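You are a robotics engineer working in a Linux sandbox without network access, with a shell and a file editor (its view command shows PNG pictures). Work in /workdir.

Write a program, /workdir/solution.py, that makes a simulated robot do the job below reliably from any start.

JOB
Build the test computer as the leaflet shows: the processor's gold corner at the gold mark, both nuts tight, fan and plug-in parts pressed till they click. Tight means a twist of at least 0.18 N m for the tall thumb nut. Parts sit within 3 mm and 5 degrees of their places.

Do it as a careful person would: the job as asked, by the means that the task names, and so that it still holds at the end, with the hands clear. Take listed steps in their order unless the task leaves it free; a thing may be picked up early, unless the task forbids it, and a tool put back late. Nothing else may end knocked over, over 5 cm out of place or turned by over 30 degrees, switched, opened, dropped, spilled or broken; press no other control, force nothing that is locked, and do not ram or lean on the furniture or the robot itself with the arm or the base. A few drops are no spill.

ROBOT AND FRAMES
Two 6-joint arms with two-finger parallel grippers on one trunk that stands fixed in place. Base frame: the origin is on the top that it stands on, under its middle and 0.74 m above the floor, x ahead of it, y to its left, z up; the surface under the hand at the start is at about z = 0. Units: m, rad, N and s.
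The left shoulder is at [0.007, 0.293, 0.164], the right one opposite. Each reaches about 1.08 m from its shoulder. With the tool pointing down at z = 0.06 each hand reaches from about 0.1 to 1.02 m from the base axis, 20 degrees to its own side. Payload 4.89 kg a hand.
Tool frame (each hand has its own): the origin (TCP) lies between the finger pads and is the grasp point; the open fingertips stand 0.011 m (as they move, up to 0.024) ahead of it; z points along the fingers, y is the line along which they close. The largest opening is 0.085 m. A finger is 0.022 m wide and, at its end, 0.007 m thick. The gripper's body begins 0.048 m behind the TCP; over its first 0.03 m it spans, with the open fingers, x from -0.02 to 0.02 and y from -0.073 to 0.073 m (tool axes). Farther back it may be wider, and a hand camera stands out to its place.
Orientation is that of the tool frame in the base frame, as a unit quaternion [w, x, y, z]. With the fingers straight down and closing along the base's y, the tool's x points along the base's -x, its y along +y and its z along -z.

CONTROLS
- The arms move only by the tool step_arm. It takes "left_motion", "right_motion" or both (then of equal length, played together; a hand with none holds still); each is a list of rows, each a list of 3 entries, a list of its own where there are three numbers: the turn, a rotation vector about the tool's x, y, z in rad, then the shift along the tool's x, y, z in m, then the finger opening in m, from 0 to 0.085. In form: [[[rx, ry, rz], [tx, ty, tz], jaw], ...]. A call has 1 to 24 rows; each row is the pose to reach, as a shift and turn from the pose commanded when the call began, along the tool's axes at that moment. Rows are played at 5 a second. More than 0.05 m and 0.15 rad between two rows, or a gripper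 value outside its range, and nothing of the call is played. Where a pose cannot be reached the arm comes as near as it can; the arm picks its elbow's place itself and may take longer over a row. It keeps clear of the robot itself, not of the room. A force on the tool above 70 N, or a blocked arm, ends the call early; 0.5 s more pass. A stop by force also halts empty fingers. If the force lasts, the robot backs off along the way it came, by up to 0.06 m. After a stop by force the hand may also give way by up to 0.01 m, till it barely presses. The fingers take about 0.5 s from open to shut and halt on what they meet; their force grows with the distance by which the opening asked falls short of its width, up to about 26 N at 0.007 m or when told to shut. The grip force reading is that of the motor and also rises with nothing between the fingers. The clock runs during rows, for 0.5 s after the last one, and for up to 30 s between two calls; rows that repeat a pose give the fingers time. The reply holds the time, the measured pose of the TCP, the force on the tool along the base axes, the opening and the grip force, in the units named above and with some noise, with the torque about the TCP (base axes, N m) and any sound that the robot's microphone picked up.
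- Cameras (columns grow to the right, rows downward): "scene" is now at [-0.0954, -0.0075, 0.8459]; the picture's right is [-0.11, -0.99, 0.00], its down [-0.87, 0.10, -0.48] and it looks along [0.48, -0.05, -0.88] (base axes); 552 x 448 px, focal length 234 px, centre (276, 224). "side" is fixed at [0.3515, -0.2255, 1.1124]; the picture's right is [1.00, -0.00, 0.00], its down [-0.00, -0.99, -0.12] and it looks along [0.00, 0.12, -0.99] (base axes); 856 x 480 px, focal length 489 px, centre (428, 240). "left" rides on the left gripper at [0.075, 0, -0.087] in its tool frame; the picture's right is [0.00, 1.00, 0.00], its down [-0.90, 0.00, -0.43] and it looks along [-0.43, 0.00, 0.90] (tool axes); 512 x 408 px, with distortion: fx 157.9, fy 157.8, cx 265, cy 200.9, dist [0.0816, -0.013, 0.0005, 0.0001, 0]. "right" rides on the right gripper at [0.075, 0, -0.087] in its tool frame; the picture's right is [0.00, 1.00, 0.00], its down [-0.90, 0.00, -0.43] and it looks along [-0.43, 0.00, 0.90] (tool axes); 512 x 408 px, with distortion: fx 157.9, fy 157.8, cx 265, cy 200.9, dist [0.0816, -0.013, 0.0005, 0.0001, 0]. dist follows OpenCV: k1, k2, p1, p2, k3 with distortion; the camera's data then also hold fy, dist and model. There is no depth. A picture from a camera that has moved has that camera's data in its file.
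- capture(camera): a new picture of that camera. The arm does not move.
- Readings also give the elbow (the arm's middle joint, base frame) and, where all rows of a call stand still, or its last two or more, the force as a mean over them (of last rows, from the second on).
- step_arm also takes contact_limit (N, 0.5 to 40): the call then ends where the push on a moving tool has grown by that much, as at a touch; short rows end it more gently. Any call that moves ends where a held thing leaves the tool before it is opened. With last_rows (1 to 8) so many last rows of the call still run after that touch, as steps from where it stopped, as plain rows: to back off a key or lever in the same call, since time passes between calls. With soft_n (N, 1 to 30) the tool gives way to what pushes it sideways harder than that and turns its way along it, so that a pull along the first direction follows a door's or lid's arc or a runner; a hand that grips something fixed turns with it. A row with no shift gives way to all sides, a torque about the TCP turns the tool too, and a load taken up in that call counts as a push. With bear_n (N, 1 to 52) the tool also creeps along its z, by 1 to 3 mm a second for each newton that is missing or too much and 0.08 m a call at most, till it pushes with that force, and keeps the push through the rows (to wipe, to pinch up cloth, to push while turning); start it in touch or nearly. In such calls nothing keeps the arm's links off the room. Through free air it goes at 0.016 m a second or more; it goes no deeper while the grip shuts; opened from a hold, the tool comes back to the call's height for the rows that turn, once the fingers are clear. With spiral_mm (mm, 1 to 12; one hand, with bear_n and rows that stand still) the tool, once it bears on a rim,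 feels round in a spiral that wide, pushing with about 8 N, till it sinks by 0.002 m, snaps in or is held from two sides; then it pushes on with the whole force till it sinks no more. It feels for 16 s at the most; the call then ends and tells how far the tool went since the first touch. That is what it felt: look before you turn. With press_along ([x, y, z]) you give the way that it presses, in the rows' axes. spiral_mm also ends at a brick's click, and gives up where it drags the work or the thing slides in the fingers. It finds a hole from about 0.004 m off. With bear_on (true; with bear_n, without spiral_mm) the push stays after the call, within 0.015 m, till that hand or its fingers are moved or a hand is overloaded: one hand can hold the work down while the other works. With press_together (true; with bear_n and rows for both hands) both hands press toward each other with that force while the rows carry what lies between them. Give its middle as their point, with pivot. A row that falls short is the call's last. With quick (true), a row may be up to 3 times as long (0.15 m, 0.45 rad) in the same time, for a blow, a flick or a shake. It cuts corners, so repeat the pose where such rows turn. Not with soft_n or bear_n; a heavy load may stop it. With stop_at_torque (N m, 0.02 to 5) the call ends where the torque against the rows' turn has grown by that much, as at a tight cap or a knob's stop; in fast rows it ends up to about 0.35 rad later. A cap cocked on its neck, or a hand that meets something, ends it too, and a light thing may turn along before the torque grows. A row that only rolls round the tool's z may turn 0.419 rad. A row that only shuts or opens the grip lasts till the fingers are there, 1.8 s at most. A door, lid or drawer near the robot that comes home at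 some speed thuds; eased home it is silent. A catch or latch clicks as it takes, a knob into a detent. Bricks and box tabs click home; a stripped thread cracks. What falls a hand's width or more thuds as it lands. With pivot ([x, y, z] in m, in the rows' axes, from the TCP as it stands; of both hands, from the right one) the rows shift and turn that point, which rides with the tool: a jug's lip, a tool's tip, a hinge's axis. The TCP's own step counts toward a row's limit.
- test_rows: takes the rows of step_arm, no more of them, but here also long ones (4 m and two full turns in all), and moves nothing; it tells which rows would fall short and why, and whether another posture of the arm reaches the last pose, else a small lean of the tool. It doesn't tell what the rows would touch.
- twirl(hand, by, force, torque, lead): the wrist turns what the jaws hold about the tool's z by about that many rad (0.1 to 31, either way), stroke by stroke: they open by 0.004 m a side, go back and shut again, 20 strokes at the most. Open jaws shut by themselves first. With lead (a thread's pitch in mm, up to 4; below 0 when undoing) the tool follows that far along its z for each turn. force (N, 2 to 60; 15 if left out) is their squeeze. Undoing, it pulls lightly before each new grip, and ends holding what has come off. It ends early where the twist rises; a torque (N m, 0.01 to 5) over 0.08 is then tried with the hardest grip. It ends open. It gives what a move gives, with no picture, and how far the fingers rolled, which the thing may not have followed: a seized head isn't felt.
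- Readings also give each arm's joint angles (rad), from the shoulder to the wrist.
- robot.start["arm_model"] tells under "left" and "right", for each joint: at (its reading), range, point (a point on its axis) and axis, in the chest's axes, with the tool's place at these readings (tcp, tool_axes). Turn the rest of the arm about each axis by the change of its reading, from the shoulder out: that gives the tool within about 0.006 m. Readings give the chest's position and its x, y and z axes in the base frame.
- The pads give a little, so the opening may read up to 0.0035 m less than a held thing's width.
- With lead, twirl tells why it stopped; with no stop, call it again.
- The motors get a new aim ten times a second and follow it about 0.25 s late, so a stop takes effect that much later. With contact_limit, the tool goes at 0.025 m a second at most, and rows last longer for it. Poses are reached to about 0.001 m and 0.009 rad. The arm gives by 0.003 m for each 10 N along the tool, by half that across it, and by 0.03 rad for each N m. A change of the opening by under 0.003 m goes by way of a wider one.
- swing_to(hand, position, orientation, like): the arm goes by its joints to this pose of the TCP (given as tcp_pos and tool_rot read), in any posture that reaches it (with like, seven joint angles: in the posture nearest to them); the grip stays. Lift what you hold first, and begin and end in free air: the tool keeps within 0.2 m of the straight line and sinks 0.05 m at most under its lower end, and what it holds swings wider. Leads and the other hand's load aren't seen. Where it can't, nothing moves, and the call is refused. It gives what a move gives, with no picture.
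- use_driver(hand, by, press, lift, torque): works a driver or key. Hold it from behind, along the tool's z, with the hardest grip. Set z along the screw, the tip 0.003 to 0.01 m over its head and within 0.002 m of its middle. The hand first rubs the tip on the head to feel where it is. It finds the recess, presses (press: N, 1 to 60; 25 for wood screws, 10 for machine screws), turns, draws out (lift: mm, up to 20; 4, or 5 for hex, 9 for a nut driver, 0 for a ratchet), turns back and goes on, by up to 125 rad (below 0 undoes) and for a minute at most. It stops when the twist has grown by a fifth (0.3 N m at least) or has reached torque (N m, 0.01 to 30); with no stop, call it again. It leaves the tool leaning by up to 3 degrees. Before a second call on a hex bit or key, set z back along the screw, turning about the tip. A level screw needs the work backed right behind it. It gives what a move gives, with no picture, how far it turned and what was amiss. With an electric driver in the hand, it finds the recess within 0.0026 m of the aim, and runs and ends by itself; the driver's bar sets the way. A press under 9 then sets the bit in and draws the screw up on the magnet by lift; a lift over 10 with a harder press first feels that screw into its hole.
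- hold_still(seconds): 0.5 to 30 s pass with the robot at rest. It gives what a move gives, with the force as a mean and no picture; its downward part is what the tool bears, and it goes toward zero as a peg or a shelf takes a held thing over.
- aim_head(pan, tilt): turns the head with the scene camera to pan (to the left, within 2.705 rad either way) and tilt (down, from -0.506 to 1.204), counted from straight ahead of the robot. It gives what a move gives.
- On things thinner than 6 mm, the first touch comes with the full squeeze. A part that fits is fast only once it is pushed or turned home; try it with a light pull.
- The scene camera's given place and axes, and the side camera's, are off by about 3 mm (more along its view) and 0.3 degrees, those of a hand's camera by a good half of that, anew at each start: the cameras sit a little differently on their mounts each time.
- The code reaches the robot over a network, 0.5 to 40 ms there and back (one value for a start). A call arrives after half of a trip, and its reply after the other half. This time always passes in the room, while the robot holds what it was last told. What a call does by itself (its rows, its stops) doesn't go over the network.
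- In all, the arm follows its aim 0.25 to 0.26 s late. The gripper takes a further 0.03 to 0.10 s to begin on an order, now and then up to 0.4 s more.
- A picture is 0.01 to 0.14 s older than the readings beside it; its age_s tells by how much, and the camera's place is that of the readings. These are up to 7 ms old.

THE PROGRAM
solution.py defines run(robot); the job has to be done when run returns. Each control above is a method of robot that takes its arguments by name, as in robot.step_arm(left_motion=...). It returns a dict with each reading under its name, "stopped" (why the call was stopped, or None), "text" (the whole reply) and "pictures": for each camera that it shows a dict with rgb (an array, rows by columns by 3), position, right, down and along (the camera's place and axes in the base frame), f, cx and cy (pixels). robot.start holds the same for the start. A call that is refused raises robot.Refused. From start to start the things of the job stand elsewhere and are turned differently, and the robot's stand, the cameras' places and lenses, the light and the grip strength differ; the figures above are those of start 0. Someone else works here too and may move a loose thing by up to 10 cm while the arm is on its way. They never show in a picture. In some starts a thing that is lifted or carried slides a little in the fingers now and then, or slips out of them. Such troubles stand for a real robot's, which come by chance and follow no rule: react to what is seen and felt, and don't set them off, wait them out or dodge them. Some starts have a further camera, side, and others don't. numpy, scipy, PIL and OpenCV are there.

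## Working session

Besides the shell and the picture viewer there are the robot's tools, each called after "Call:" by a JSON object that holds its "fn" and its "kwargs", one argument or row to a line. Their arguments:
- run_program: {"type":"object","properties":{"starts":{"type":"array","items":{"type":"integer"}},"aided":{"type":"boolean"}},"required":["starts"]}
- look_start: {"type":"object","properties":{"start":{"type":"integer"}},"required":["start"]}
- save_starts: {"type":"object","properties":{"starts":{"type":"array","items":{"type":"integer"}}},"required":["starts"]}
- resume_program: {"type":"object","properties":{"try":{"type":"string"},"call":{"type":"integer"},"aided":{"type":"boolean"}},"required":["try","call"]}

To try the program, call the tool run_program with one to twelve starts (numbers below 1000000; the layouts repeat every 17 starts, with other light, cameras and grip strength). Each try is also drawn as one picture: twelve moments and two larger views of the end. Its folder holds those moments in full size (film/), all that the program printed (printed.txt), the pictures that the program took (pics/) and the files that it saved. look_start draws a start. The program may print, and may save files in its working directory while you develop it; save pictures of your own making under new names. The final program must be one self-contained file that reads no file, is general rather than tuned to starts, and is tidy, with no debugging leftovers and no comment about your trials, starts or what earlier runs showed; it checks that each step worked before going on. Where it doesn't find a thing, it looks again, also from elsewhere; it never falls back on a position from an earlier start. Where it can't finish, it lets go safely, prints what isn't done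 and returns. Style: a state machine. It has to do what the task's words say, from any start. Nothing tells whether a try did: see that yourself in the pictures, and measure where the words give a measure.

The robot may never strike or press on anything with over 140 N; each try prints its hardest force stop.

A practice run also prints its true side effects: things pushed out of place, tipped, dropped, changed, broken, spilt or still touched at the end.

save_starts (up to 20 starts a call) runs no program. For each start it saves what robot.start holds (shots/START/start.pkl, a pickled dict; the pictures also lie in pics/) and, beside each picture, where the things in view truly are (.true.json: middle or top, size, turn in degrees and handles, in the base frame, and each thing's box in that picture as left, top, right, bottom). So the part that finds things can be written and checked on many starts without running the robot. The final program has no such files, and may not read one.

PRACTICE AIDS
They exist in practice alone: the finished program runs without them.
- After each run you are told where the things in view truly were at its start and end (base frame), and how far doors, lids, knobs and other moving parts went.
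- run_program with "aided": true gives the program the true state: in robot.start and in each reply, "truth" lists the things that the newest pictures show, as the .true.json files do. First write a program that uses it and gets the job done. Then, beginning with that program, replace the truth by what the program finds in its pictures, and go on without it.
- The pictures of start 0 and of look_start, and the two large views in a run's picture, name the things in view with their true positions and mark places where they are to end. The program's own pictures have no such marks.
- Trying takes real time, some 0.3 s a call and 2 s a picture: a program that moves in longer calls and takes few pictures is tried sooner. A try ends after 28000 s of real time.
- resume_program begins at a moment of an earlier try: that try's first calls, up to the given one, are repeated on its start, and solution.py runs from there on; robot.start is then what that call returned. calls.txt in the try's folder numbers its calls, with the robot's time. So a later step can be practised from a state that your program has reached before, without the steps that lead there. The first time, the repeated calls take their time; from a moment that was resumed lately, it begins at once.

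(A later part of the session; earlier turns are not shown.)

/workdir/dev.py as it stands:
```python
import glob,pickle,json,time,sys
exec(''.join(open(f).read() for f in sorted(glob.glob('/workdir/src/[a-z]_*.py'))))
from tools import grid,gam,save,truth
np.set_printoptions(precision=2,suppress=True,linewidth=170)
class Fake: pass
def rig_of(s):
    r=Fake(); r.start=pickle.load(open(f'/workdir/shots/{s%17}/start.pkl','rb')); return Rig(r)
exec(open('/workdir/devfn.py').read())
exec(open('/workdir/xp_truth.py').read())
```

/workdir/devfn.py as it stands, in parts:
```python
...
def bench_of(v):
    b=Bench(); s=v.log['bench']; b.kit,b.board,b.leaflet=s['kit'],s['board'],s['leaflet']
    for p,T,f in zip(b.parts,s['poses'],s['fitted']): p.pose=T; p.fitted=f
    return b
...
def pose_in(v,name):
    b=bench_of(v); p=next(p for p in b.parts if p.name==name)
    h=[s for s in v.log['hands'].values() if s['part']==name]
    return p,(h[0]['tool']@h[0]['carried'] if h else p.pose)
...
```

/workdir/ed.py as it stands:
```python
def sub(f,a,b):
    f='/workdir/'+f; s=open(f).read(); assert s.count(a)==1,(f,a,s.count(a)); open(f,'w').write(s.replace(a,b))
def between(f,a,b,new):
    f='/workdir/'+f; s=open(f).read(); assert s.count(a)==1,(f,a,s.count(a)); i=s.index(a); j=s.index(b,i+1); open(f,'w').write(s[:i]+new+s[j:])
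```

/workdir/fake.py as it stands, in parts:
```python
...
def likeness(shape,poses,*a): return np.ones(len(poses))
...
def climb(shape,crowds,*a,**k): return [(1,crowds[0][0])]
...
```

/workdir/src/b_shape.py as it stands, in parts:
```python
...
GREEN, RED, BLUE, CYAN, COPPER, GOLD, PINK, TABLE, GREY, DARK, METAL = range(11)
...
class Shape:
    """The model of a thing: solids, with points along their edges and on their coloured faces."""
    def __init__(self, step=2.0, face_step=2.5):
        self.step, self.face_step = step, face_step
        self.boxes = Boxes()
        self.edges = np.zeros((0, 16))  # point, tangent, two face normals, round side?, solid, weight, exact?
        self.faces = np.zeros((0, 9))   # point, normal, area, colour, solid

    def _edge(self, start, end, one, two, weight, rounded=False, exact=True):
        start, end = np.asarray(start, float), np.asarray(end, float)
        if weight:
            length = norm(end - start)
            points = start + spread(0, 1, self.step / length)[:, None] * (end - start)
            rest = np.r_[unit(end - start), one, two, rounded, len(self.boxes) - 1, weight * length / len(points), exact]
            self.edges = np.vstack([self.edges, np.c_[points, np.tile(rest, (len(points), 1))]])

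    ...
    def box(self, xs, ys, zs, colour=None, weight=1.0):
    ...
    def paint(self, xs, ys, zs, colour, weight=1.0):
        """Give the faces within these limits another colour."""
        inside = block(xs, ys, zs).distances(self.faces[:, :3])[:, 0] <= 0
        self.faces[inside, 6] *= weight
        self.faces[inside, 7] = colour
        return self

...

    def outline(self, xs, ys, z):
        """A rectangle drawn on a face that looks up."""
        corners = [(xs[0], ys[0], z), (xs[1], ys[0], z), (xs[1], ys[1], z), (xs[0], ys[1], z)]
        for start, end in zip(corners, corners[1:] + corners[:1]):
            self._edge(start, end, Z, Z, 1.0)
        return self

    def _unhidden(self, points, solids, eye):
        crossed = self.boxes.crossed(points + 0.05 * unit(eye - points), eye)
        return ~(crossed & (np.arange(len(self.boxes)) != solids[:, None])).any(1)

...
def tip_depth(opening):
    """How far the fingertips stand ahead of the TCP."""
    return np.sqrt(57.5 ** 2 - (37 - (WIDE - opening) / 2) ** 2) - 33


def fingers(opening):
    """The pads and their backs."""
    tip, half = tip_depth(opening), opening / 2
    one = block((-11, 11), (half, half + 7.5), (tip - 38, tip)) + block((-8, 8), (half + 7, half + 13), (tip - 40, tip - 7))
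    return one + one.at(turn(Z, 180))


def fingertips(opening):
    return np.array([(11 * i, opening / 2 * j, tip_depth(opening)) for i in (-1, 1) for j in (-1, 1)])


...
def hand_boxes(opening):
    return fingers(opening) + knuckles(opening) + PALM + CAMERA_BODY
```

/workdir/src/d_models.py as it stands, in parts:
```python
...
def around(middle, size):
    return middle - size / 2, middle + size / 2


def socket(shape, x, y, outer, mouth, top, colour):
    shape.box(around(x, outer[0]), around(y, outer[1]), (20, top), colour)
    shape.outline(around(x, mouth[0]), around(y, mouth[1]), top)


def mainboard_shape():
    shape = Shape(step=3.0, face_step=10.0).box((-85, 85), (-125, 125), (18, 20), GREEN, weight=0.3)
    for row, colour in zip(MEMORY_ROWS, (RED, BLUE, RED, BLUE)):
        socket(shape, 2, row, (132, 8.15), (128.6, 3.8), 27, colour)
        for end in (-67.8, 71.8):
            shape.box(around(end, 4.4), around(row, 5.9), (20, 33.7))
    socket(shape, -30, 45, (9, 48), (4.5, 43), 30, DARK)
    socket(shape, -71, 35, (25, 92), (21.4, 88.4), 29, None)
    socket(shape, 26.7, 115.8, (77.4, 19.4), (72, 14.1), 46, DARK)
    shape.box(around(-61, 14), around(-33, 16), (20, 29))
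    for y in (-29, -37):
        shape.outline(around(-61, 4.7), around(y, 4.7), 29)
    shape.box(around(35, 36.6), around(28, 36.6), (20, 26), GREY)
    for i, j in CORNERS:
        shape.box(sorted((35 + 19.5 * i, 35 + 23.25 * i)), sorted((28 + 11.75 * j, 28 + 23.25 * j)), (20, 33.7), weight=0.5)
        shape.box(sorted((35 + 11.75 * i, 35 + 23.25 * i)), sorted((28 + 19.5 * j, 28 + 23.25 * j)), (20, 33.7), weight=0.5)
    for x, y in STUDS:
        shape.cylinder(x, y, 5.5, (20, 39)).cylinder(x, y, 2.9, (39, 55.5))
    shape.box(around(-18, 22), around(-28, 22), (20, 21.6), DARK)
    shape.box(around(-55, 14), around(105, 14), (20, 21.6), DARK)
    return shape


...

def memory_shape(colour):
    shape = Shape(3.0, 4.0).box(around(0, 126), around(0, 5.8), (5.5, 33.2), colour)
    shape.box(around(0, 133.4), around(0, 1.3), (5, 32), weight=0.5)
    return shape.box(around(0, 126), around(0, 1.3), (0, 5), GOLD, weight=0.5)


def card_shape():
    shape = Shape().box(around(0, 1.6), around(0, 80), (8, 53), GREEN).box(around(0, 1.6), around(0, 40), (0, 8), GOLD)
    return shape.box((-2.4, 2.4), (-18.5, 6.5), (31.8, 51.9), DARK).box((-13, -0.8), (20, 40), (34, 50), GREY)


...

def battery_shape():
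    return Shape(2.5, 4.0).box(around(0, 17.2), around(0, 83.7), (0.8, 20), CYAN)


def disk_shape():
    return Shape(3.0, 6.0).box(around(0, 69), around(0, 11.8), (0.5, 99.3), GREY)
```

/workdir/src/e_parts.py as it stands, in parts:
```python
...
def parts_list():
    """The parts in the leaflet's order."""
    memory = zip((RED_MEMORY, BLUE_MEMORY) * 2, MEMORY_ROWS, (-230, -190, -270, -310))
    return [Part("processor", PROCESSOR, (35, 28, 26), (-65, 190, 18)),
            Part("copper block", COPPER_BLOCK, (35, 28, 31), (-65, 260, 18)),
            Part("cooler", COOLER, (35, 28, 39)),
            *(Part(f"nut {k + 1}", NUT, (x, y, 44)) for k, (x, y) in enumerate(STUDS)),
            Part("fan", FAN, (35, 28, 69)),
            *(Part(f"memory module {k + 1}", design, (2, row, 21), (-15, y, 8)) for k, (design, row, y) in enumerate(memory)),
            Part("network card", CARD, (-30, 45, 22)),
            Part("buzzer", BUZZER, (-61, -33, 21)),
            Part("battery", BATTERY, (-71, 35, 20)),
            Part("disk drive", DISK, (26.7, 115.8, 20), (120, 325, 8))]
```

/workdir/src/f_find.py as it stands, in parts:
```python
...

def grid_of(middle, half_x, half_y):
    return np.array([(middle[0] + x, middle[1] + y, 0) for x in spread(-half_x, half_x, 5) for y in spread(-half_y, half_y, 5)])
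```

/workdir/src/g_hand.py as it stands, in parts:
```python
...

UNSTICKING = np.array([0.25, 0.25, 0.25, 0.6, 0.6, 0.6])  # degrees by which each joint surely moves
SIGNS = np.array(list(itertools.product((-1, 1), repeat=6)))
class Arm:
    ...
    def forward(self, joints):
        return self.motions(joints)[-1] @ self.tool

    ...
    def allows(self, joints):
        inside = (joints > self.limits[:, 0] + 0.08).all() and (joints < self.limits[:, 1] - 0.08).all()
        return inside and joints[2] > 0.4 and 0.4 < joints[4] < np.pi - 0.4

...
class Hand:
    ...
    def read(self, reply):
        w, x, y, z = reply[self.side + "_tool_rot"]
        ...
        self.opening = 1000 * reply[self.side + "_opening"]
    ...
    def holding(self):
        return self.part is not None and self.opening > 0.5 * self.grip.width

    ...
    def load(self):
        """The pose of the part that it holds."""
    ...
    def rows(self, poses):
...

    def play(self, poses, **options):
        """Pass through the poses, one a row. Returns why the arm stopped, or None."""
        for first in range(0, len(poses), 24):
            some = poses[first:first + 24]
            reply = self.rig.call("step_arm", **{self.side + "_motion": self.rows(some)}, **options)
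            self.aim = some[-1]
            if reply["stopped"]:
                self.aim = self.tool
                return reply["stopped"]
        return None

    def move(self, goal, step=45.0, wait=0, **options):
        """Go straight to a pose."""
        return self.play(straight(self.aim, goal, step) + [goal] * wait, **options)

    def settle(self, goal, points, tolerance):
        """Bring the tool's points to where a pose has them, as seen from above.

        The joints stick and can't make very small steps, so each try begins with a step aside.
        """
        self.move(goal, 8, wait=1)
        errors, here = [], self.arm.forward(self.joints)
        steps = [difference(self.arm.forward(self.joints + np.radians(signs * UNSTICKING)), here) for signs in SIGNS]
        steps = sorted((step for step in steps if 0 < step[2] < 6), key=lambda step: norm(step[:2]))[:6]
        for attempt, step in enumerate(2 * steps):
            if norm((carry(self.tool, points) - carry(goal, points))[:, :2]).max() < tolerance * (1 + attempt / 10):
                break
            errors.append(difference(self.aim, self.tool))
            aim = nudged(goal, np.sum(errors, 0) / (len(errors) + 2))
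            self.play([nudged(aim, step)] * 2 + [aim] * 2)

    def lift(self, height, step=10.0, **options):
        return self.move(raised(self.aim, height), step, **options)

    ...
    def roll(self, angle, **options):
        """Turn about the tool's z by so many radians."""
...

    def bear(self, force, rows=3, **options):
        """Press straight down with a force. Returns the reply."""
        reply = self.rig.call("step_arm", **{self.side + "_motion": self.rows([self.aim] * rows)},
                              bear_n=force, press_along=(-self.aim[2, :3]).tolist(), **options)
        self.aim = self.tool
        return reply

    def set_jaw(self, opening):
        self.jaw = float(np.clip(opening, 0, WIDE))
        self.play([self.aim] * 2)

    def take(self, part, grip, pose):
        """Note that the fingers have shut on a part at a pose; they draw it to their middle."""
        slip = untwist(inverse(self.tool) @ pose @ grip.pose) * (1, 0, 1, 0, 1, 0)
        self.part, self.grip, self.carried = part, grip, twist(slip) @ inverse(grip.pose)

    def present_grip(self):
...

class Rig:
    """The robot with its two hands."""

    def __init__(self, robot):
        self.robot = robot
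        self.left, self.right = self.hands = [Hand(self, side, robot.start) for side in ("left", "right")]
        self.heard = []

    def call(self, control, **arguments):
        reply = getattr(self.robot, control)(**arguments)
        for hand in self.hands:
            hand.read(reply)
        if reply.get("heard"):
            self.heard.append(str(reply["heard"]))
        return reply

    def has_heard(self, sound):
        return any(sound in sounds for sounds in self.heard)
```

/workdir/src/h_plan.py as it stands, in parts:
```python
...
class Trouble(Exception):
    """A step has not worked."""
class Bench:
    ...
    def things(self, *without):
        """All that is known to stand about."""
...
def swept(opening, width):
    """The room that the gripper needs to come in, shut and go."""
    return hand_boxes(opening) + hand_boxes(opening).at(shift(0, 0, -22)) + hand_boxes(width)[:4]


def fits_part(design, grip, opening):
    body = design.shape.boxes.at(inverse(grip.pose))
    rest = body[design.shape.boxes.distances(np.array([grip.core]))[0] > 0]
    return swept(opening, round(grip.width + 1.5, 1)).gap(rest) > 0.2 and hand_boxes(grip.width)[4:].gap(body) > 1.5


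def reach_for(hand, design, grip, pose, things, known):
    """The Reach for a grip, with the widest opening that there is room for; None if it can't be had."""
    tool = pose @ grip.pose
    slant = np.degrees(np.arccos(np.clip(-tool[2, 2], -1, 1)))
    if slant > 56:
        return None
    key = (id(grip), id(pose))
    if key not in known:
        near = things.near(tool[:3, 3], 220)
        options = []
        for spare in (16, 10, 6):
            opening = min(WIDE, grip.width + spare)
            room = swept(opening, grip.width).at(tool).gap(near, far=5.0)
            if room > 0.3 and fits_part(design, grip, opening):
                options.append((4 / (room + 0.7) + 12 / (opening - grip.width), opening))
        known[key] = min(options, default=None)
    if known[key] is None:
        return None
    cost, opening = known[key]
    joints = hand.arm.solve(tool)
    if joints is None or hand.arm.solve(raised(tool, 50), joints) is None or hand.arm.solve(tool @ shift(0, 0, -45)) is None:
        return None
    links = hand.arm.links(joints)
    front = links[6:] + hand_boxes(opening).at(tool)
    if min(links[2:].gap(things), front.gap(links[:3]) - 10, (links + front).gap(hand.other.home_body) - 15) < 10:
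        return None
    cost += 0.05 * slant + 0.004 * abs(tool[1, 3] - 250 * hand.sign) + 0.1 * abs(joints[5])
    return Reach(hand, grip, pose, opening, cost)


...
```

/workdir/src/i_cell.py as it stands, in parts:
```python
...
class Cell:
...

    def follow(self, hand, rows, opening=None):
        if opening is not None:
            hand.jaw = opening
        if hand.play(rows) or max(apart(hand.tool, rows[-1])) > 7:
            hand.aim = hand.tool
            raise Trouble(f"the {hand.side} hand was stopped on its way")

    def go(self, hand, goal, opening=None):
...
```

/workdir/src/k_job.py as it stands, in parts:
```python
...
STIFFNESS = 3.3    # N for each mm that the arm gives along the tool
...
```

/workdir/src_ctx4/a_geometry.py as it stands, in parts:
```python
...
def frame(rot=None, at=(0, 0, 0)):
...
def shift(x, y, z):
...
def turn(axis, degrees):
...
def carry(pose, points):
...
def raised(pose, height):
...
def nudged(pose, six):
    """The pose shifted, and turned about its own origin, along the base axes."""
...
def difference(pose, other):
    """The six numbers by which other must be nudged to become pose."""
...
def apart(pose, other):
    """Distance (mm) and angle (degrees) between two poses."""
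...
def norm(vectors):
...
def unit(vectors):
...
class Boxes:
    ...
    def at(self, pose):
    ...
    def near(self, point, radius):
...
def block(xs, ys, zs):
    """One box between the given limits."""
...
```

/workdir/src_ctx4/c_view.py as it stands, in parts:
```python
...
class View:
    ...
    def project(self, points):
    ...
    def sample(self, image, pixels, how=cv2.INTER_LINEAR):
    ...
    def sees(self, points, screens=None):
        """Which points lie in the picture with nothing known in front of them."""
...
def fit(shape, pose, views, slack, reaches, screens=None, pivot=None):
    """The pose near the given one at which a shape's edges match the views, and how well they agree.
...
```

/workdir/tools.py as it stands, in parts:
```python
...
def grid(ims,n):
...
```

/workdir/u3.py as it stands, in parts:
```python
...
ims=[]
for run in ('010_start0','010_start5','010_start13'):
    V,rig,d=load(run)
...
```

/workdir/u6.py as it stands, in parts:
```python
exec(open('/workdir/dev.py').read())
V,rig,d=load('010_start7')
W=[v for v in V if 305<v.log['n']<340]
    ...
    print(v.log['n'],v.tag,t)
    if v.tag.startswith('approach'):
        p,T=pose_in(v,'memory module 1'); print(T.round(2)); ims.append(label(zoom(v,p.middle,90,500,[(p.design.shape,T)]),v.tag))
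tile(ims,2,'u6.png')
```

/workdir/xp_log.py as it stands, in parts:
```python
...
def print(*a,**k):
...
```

```bash
cd /workdir; rm -rf src_ctx5; cp -r src src_ctx5; cat > e1.py <<'E'
from ed import *
# finger profile
between('src/b_shape.py','def fingers(opening):','def fingertips','''def fingers(opening):
    """The pads and their backs."""
    tip, half = tip_depth(opening), opening / 2
    one = (block((-11, 11), (half, half + 7.2), (tip - 38, tip)) + block((-8, 8), (half + 7, half + 11.6), (tip - 9, tip - 3.3))
           + block((-8, 8), (half + 7, half + 13.1), (tip - 40, tip - 7.3)))
    return one + one.at(turn(Z, 180))


''')
sub('src/h_plan.py','hand_boxes(width)[:4]','hand_boxes(width)[:6]')
sub('src/h_plan.py','hand_boxes(grip.width)[4:]','hand_boxes(grip.width)[6:]')
sub('src/h_plan.py','for spare in (16, 10, 6):','for spare in (16, 10, 6, 3.5):')
sub('src/g_hand.py','and joints[2] > 0.4 and','and 0.4 < joints[2] < 2.69 and')
# commanded pose
between('src/g_hand.py','    def play(self, poses','    def move(','''    def play(self, poses, **options):
        """Pass through the poses, one a row. Returns why the arm stopped, or None."""
        for first in range(0, len(poses), 24):
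            some = poses[first:first + 24]
            reply = self.rig.call("step_arm", **{self.side + "_motion": self.rows(some)}, **options)
            stopped = reply["stopped"] or ("out of reach" if "out of reach" in reply["text"] else None)
            if stopped:
                self.aim = nearest_between(self.aim, some[-1], self.tool) if "row's line" in stopped else self.tool
                return stopped
            distance, angle = apart(self.tool, some[-1])
            self.aim = self.tool if norm(self.force) < 3 and (distance > 3 or angle > 1.5) else some[-1]
        return None

''')
sub('src/g_hand.py','''class Rig:''','''def nearest_between(start, end, pose):
    six = difference(end, start)
    return nudged(start, six * np.clip(difference(pose, start)[:3] @ six[:3] / (six[:3] @ six[:3] + 1e-6), 0, 1))


class Rig:''')
between('src/g_hand.py','    def settle(self','    def lift(','''    def offset(self, goal, points):
        """How far the tool's points are, along each axis, from where a pose has them."""
        return abs(carry(self.tool, points) - carry(goal, points)).max(0)

    def settle(self, goal, points, tolerance):
        """Bring the tool's points to where a pose has them.

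        The joints stick and can't make very small steps, so each try begins with a step aside.
        """
        self.move(goal, 8, wait=1)
        errors, here = [], self.arm.forward(self.joints)
        steps = [difference(self.arm.forward(self.joints + np.radians(signs * UNSTICKING)), here) for signs in SIGNS]
        steps = sorted((step for step in steps if 0 < step[2] < 6), key=lambda step: norm(step[:2]))[:6]
        for attempt, step in enumerate(2 * steps):
            if (self.offset(goal, points) < np.multiply(tolerance, 1 + attempt / 10)).all():
                break
            errors.append(difference(self.aim, self.tool))
            aim = nudged(goal, np.sum(errors, 0) / (len(errors) + 2))
            self.play([nudged(aim, step)] * 2 + [aim] * 2)

''')
between('src/g_hand.py','    def bear(self','    def set_jaw','''    def bear(self, force, rows=3, **options):
        """Press straight down with a force, which stays after the call."""
        reply = self.rig.call("step_arm", **{self.side + "_motion": self.rows([self.aim] * rows)},
                              bear_n=force, press_along=(-self.aim[2, :3]).tolist(), **options)
        if reply["stopped"]:
            self.aim = self.tool
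        else:
            line = self.tool if options else self.aim
            self.aim = raised(line, self.tool[2, 3] - line[2, 3] - reply[self.side + "_force"][2] / STIFFNESS)

    def ease(self):
        """Take the push off."""
        if self.tool[2, 3] - self.aim[2, 3] > 0.7:
            self.lift(self.tool[2, 3] - self.aim[2, 3] - 0.4, 3)

''')
sub('src/g_hand.py','UNSTICKING =','STIFFNESS = 3.6  # N for each mm that the arm gives\nUNSTICKING =')
sub('src/g_hand.py','self.opening > 0.5 * self.grip.width','self.opening > 0.7')
between('src/i_cell.py','    def follow(','    def go(','''    def follow(self, hand, rows, opening=None):
        if opening is not None:
            hand.jaw = opening
        if hand.play(rows) or max(apart(hand.tool, rows[-1])) > 12 or hand.aim is not rows[-1] and hand.move(rows[-1]):
            raise Trouble(f"the {hand.side} hand was stopped on its way")

''')
# prints
between('src/b_shape.py','    def outline(self','    def _unhidden','''    def outline(self, xs, ys, zs, normal=Z):
        """A rectangle drawn on a face."""
        corners = np.unique(list(itertools.product(xs, ys, zs)), axis=0)[[0, 1, 3, 2]]
        for start, end in zip(corners, np.roll(corners, 1, 0)):
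            self._edge(start, end, normal, normal, 1.0)
        return self

    def lettering(self, xs, ys, zs, normal):
        """Print on a face, by which the thing's sides can be told apart."""
        lines = [np.arange(limits[0], limits[-1] + 0.1, 1.5) for limits in (xs, ys, zs)]
        self.prints.append((np.stack(np.meshgrid(*lines, indexing="ij"), -1).squeeze(), normal))
        return self

''')
sub('src/b_shape.py','''        self.faces = np.zeros((0, 9))   # point, normal, area, colour, solid
''','''        self.faces = np.zeros((0, 9))   # point, normal, area, colour, solid
        self.prints = []                # grids of points, with their normals
''')
sub('src/d_models.py','around(y, mouth[1]), top)','around(y, mouth[1]), [top])')
sub('src/d_models.py','around(y, 4.7), 29)','around(y, 4.7), [29])')
between('src/d_models.py','def memory_shape','def card_shape','''def memory_shape(colour):
    shape = Shape(3.0, 4.0).box(around(0, 126), around(0, 5.8), (5, 33.4), colour)
    shape.box(around(0, 133), around(0, 1.3), (4.7, 31.6), weight=0.5).box(around(0, 125), around(0, 1.3), (0, 4.7), GOLD, weight=0.5)
    shape.outline((-25, 25), [-2.9], (12, 27), -Y).paint((-25, 25), (-3, -2.8), (12, 27), GREY)
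    return shape.lettering((-30, 30), [-2.9], (16, 25), -Y)


''')
between('src/d_models.py','def battery_shape','def disk_shape','''def battery_shape():
    return Shape(2.5, 4.0).box(around(0, 17.2), around(0, 83.7), (0.8, 20.2), CYAN).lettering((-2.25, 2.25), (-21, 21), [20.5], Z)


''')
sub('src/d_models.py','''    return Shape(3.0, 6.0).box(around(0, 69), around(0, 11.8), (0.5, 99.3), GREY)''','''    shape = Shape(3.0, 6.0).box(around(0, 69), around(0, 11.8), (0.5, 99.3), GREY)
    return shape.lettering((-20, 16), [-5.9], (67, 88), -Y).lettering((-16, 20), [5.9], (67, 88), Y)''')
sub('src/f_find.py','def grid_of','''def roughness(grid, view, screens):
    """How much the picture's colour changes between nearby points of a grid, and the share of it that is in sight."""
    seen = view.sees(grid.reshape(-1, 3), screens).reshape(grid.shape[:2])
    colours = np.where(seen[..., None], np.log(view.sample(view.rgb, view.project(grid)) + 15), np.nan)
    bends = [norm(one[:-4] - 2 * one[2:-2] + one[4:]) for one in (colours, colours.transpose(1, 0, 2))]
    bends = np.concatenate([bend[np.isfinite(bend)] for bend in bends])
    return (bends.mean() if len(bends) > 10 else 0.0), seen.mean()


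def grid_of''')
sub('src/e_parts.py','(2, row, 21)','(2, row, 22)')
E
python3 e1.py; export OMP_NUM_THREADS=1 OPENBLAS_NUM_THREADS=1; cat > u7.py <<'E'
exec(open('/workdir/dev.py').read())
for run in ('010_start0','010_start5','010_start7','010_start13'):
    V,rig,d=load(run)
    for name in ('memory module 1','memory module 4','battery','disk drive'):
        W=[v for v in V if v.tag in ('approach '+name,)][:1]
        if not W: continue
        k=V.index(W[0]); p,T=pose_in(W[0],name); sh=p.design.shape; b=bench_of(W[0]); sc=b.things(next(q for q in b.parts if q.name==name))
        for v in V[k-2:k]:
            o=[]
            for ax in (None,X,Y,Z):
                F=T if ax is None else T@shift(*sh.middle)@turn(ax,180)@shift(*-sh.middle)
                for g,n in sh.prints:
                    G=carry(F,g); f=unit(v.eye-G.mean((0,1)))@F[:3,:3]@n
                    if f>.1: o.append('%s f%.2f r%.2f s%.1f'%('-' if ax is None else 'XYZ'[np.argmax(ax)],f,*roughness(G,v,sc)))
            print(run,name,o)
E
python3 u7.py
```

```text
010_start0 memory module 1 ['X f0.30 r0.10 s0.6', 'Z f0.31 r0.07 s1.0']
010_start0 memory module 1 ['- f0.40 r0.28 s1.0', 'Y f0.38 r0.23 s0.6']
010_start0 memory module 4 ['X f0.29 r0.08 s0.6', 'Z f0.31 r0.06 s1.0']
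010_start0 memory module 4 ['- f0.43 r0.34 s1.0', 'Y f0.41 r0.30 s0.6']
010_start0 battery ['- f0.91 r0.50 s1.0', 'Z f0.91 r0.50 s1.0']
010_start0 battery ['- f0.90 r0.52 s1.0', 'Z f0.90 r0.52 s1.0']
010_start0 disk drive ['- f0.38 r0.58 s1.0', 'X f0.29 r0.04 s0.7', 'Y f0.29 r0.04 s0.7', 'Z f0.38 r0.58 s1.0']
010_start0 disk drive ['- f0.29 r0.29 s1.0', 'X f0.22 r0.45 s0.6', 'Y f0.22 r0.45 s0.6', 'Z f0.29 r0.29 s1.0']
010_start5 memory module 1 ['X f0.10 r0.05 s0.6', 'Z f0.11 r0.05 s1.0']
010_start5 memory module 1 ['- f0.53 r0.36 s1.0', 'Y f0.51 r0.20 s0.6']
010_start5 memory module 4 ['- f0.56 r0.42 s1.0', 'Y f0.54 r0.11 s0.6']
010_start5 memory module 4 []
010_start5 battery ['- f0.90 r0.53 s1.0', 'Z f0.90 r0.53 s1.0']
010_start5 battery ['- f0.90 r0.49 s1.0', 'Z f0.90 r0.49 s1.0']
010_start5 disk drive ['- f0.13 r0.23 s1.0', 'X f0.10 r0.16 s0.6', 'Y f0.10 r0.16 s0.6', 'Z f0.13 r0.23 s1.0']
010_start5 disk drive ['- f0.42 r0.46 s1.0', 'X f0.32 r0.09 s0.6', 'Y f0.32 r0.09 s0.6', 'Z f0.42 r0.46 s1.0']
010_start7 memory module 1 ['X f0.29 r0.16 s0.4', 'Z f0.31 r0.07 s1.0']
010_start7 memory module 1 ['- f0.43 r0.47 s1.0', 'Y f0.41 r0.35 s0.6']
010_start7 memory module 4 ['- f0.43 r0.53 s1.0', 'Y f0.41 r0.41 s0.6']
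010_start7 memory module 4 ['X f0.30 r0.16 s0.6', 'Z f0.31 r0.07 s1.0']
010_start13 memory module 1 ['X f0.28 r0.16 s0.4', 'Z f0.29 r0.07 s1.0']
010_start13 memory module 1 ['- f0.42 r0.45 s1.0', 'Y f0.40 r0.34 s0.6']
010_start13 memory module 4 ['X f0.30 r0.15 s0.4', 'Z f0.31 r0.08 s1.0']
010_start13 memory module 4 ['- f0.40 r0.51 s1.0', 'Y f0.38 r0.43 s0.6']
```

```bash
cd /workdir; export OMP_NUM_THREADS=1 OPENBLAS_NUM_THREADS=1; cat > u8.py <<'E'
exec(open('/workdir/dev.py').read())
import collections
R=collections.defaultdict(list)
for run in ('010_start0','010_start5','010_start7','010_start13'):
    V,rig,d=load(run); G=collections.OrderedDict()
    for v in V:
        if v.tag.startswith('check'): G.setdefault(v.tag[6:],[]).append(v)
    for name,W in G.items():
        W=W[-2:]; b=bench_of(W[0]); p=next(q for q in b.parts if q.name==name); sh=p.design.shape
        for q in b.parts:
            if 'memory' in q.name and q.pose is not None and (q.fitted or q is p): q.pose=b.board@q.seat
        seat=p.pose; sc=b.things(p).near(p.middle,200)
        t=min(W[0].log['truth'],key=lambda t:norm(np.array(t['centre'])*1e3-p.middle)+50*(t['name'].split()[-1] not in name))
        def m(S):
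            rivals=[S,climb(sh,[S[None]],W,(2,2,3,5,5,3),pivot=np.zeros(3))[0][1]]
            P,a=max((fit(sh,r,W,(1,1,2,3,3,2),(3,2,1.5,1.2),sc,frame(None,r[:3,3])) for r in rivals),key=lambda x:x[1])
            return P,a
        P,a=m(seat); s='%-3s a%.2f l%.2f %s t%d'%(run[9:],a,likeness(sh,P[None],W)[0],np.round(difference(P,seat),1).tolist(),t['tilt'])
        for six in ((0,0,-5,0,0,0),(0,0,-2,8,0,0),(0,25,0,0,0,0)):
            S=nudged(seat,six); Q,a=m(S); s+=' | a%.2f %.0f/%.0f'%(a,*apart(Q,S))
        R[name].append(s)
for n,l in R.items():
    print(n); print('\n'.join('  '+s for s in l))
E
time python3 u8.py
```

```text
processor
  0   a0.77 l0.71 [0.2, -0.1, -0.2, -0.3, 0.1, 0.8] t0 | a0.77 5/1 | a0.77 2/8 | a0.41 11/35
  5   a0.76 l0.73 [0.3, 0.1, -0.6, 0.0, -0.2, 0.5] t0 | a0.76 4/1 | a0.76 1/8 | a0.57 20/4
  7   a0.76 l0.69 [-0.3, 0.4, -0.4, -0.8, 0.3, 0.6] t0 | a0.75 5/1 | a0.75 2/9 | a0.76 25/1
  13  a0.78 l0.68 [0.4, 0.1, -0.5, -0.4, 0.1, 0.5] t0 | a0.77 5/1 | a0.78 2/8 | a0.47 13/2
copper block
  0   a0.85 l1.05 [-0.4, -0.4, -0.6, -0.9, -0.3, -0.0] t0 | a0.85 4/1 | a0.85 1/9 | a0.56 22/1
  5   a0.86 l1.13 [-0.7, 0.4, -0.7, -0.6, -0.3, 0.1] t0 | a0.86 4/1 | a0.86 2/9 | a0.30 1/2
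  7   a0.84 l1.09 [-0.1, 0.2, -0.2, -1.5, -0.7, 0.1] t0 | a0.84 5/2 | a0.84 2/9 | a0.84 25/2
  13  a0.88 l0.96 [-0.5, 0.0, -0.7, -0.6, -0.9, 0.3] t0 | a0.88 4/1 | a0.88 1/9 | a0.66 22/2
cooler
  0   a0.70 l0.63 [-1.2, 0.9, -0.6, 0.2, 1.3, 0.1] t0 | a0.69 5/1 | a0.69 2/8 | a0.37 9/17
  5   a0.71 l0.65 [0.3, 0.9, -0.2, 0.3, 0.1, -0.6] t0 | a0.71 5/1 | a0.71 2/8 | a0.35 11/7
  7   a0.71 l0.72 [0.1, -0.5, -0.3, -0.3, -0.1, -0.2] t0 | a0.71 5/0 | a0.71 2/8 | a0.43 18/12
  13  a0.72 l0.66 [-0.7, 1.6, -0.6, 0.2, -0.0, 0.1] t0 | a0.71 5/0 | a0.72 2/8 | a0.63 22/1
nut 1
  0   a0.85 l0.84 [-0.1, 0.6, 0.6, -1.3, -0.8, 0.0] t0 | a0.85 8/5 | a0.77 9/10 | a0.40 8/32
  5   a0.87 l1.00 [1.4, -2.2, -0.1, -4.8, -3.1, 6.5] t0 | a0.84 3/1 | a0.84 2/8 | a0.59 16/20
  7   a0.87 l1.05 [-1.3, 0.5, 1.2, -1.1, -0.6, -10.0] t0 | a0.86 7/2 | a0.87 3/14 | a0.38 1/2
nut 2
  0   a0.85 l0.84 [-0.2, -0.4, 0.1, 0.8, -0.2, -0.0] t0 | a0.83 3/1 | a0.85 2/6 | a0.61 7/22
  5   a0.75 l0.41 [0.2, 0.3, 1.2, -1.8, 1.3, 0.0] t0 | a0.75 6/6 | a0.75 3/12 | a0.58 4/20
  7   a0.91 l0.96 [-0.4, -0.6, 0.1, 0.4, -0.5, -0.0] t0 | a0.88 3/1 | a0.90 5/9 | a0.71 8/24
  13  a0.87 l0.87 [-0.5, 0.8, 2.6, -0.7, -1.3, -1.9] t0 | a0.82 4/1 | a0.82 4/10 | a0.56 9/19
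fan
  0   a0.85 l1.08 [-1.0, 1.0, -0.5, 0.1, 0.3, 0.0] t0 | a0.85 5/0 | a0.85 2/8 | a0.57 20/3
  5   a0.78 l0.97 [0.4, 0.3, -0.1, -0.1, -0.1, -0.2] t0 | a0.78 5/0 | a0.78 2/8 | a0.51 16/4
  7   a0.83 l1.05 [0.4, -0.5, 0.0, -0.1, 0.2, -0.3] t0 | a0.86 5/0 | a0.83 2/8 | a0.55 11/4
  13  a0.84 l1.02 [-0.9, 0.9, -0.1, -0.1, 0.4, 0.5] t0 | a0.84 5/1 | a0.84 2/8 | a0.57 17/8
memory module 1
  0   a0.74 l0.73 [0.1, -1.6, 0.0, -1.3, -0.1, 0.3] t1 | a0.74 5/1 | a0.74 3/9 | a0.54 14/5
  5   a0.77 l0.89 [0.3, -0.8, 0.4, -2.8, -0.2, -0.0] t0 | a0.77 5/3 | a0.77 3/11 | a0.59 17/6
  13  a0.83 l0.87 [-0.0, -1.3, 0.9, -1.3, 1.0, 0.1] t1 | a0.83 6/2 | a0.83 3/9 | a0.50 15/21
memory module 2
  0   a0.78 l0.53 [0.5, -0.4, 1.2, -4.7, -0.1, -0.1] t4 | a0.61 1/3 | a0.59 8/13 | a0.74 1/2
  5   a0.80 l0.70 [0.3, -1.1, 1.3, -6.6, -0.3, -0.0] t5 | a0.80 6/7 | a0.80 4/15 | a0.74 1/2
  7   a0.81 l0.64 [0.2, -1.6, 1.1, -0.0, -0.8, 0.9] t3 | a0.81 7/1 | a0.82 3/8 | a0.75 14/7
  13  a0.86 l0.53 [1.2, -1.9, 0.9, -2.1, 0.8, -0.0] t1 | a0.86 6/2 | a0.86 4/10 | a0.70 4/5
memory module 3
  0   a0.83 l1.03 [0.4, -0.4, 0.7, -4.3, 0.0, 0.1] t3 | a0.83 6/4 | a0.83 3/12 | a0.92 3/8
  5   a0.85 l0.86 [0.1, -0.4, -0.4, -2.7, 0.1, -0.0] t2 | a0.85 5/2 | a0.85 2/11 | a0.92 5/10
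  7   a0.85 l0.75 [0.0, -1.2, 0.0, -1.6, 0.1, -0.1] t1 | a0.73 8/3 | a0.73 5/6 | a0.90 4/6
  13  a0.91 l0.78 [0.0, -1.3, 1.4, -2.3, 0.4, -0.3] t0 | a0.66 2/0 | a0.91 4/10 | a0.90 4/5
memory module 4
  0   a0.84 l0.48 [0.2, -0.4, 1.4, -1.8, -0.0, 0.1] t1 | a0.84 7/4 | a0.84 4/12 | a0.89 3/6
  7   a0.44 l0.18 [1.2, 6.4, -2.8, -4.1, -1.5, 1.7] t34 | a0.58 3/13 | a0.60 6/21 | a0.83 4/1
  13  a0.87 l0.54 [0.0, -0.6, 1.1, -2.5, -0.3, 0.1] t2 | a0.66 10/3 | a0.68 4/7 | a0.80 6/5
buzzer
  0   a0.80 l0.94 [-0.0, -0.6, 0.4, -0.5, -0.3, -0.0] t1 | a0.80 5/13 | a0.80 2/11 | a0.56 19/13
  5   a0.82 l0.73 [0.2, -0.1, 0.3, -1.5, 0.0, 0.0] t1 | a0.82 5/2 | a0.81 2/10 | a0.42 6/25
battery
  0   a0.83 l0.85 [0.2, 0.1, -0.0, -0.4, -0.3, -0.1] t0 | a0.83 5/0 | a0.83 2/8 | a0.58 14/8
  5   a0.81 l0.93 [0.3, 0.7, 0.6, -1.3, 0.0, 0.3] t0 | a0.81 5/1 | a0.80 3/10 | a0.65 14/5
disk drive
  0   a0.75 l0.68 [0.3, 2.4, 0.2, 0.3, 0.4, 0.5] t0 | a0.75 6/1 | a0.75 3/8 | a0.38 3/3
  5   a0.76 l0.59 [0.5, 2.9, 0.7, 0.7, 0.4, 0.4] t0 | a0.77 6/1 | a0.77 4/7 | a0.42 6/3
network card
  5   a0.63 l0.46 [-0.4, -1.1, -0.2, -1.0, -0.2, 0.0] t1 | a0.63 5/1 | a0.63 2/9 | a0.49 1/1
real	1m3.360s
user	1m1.628s
sys	0m1.520s
```

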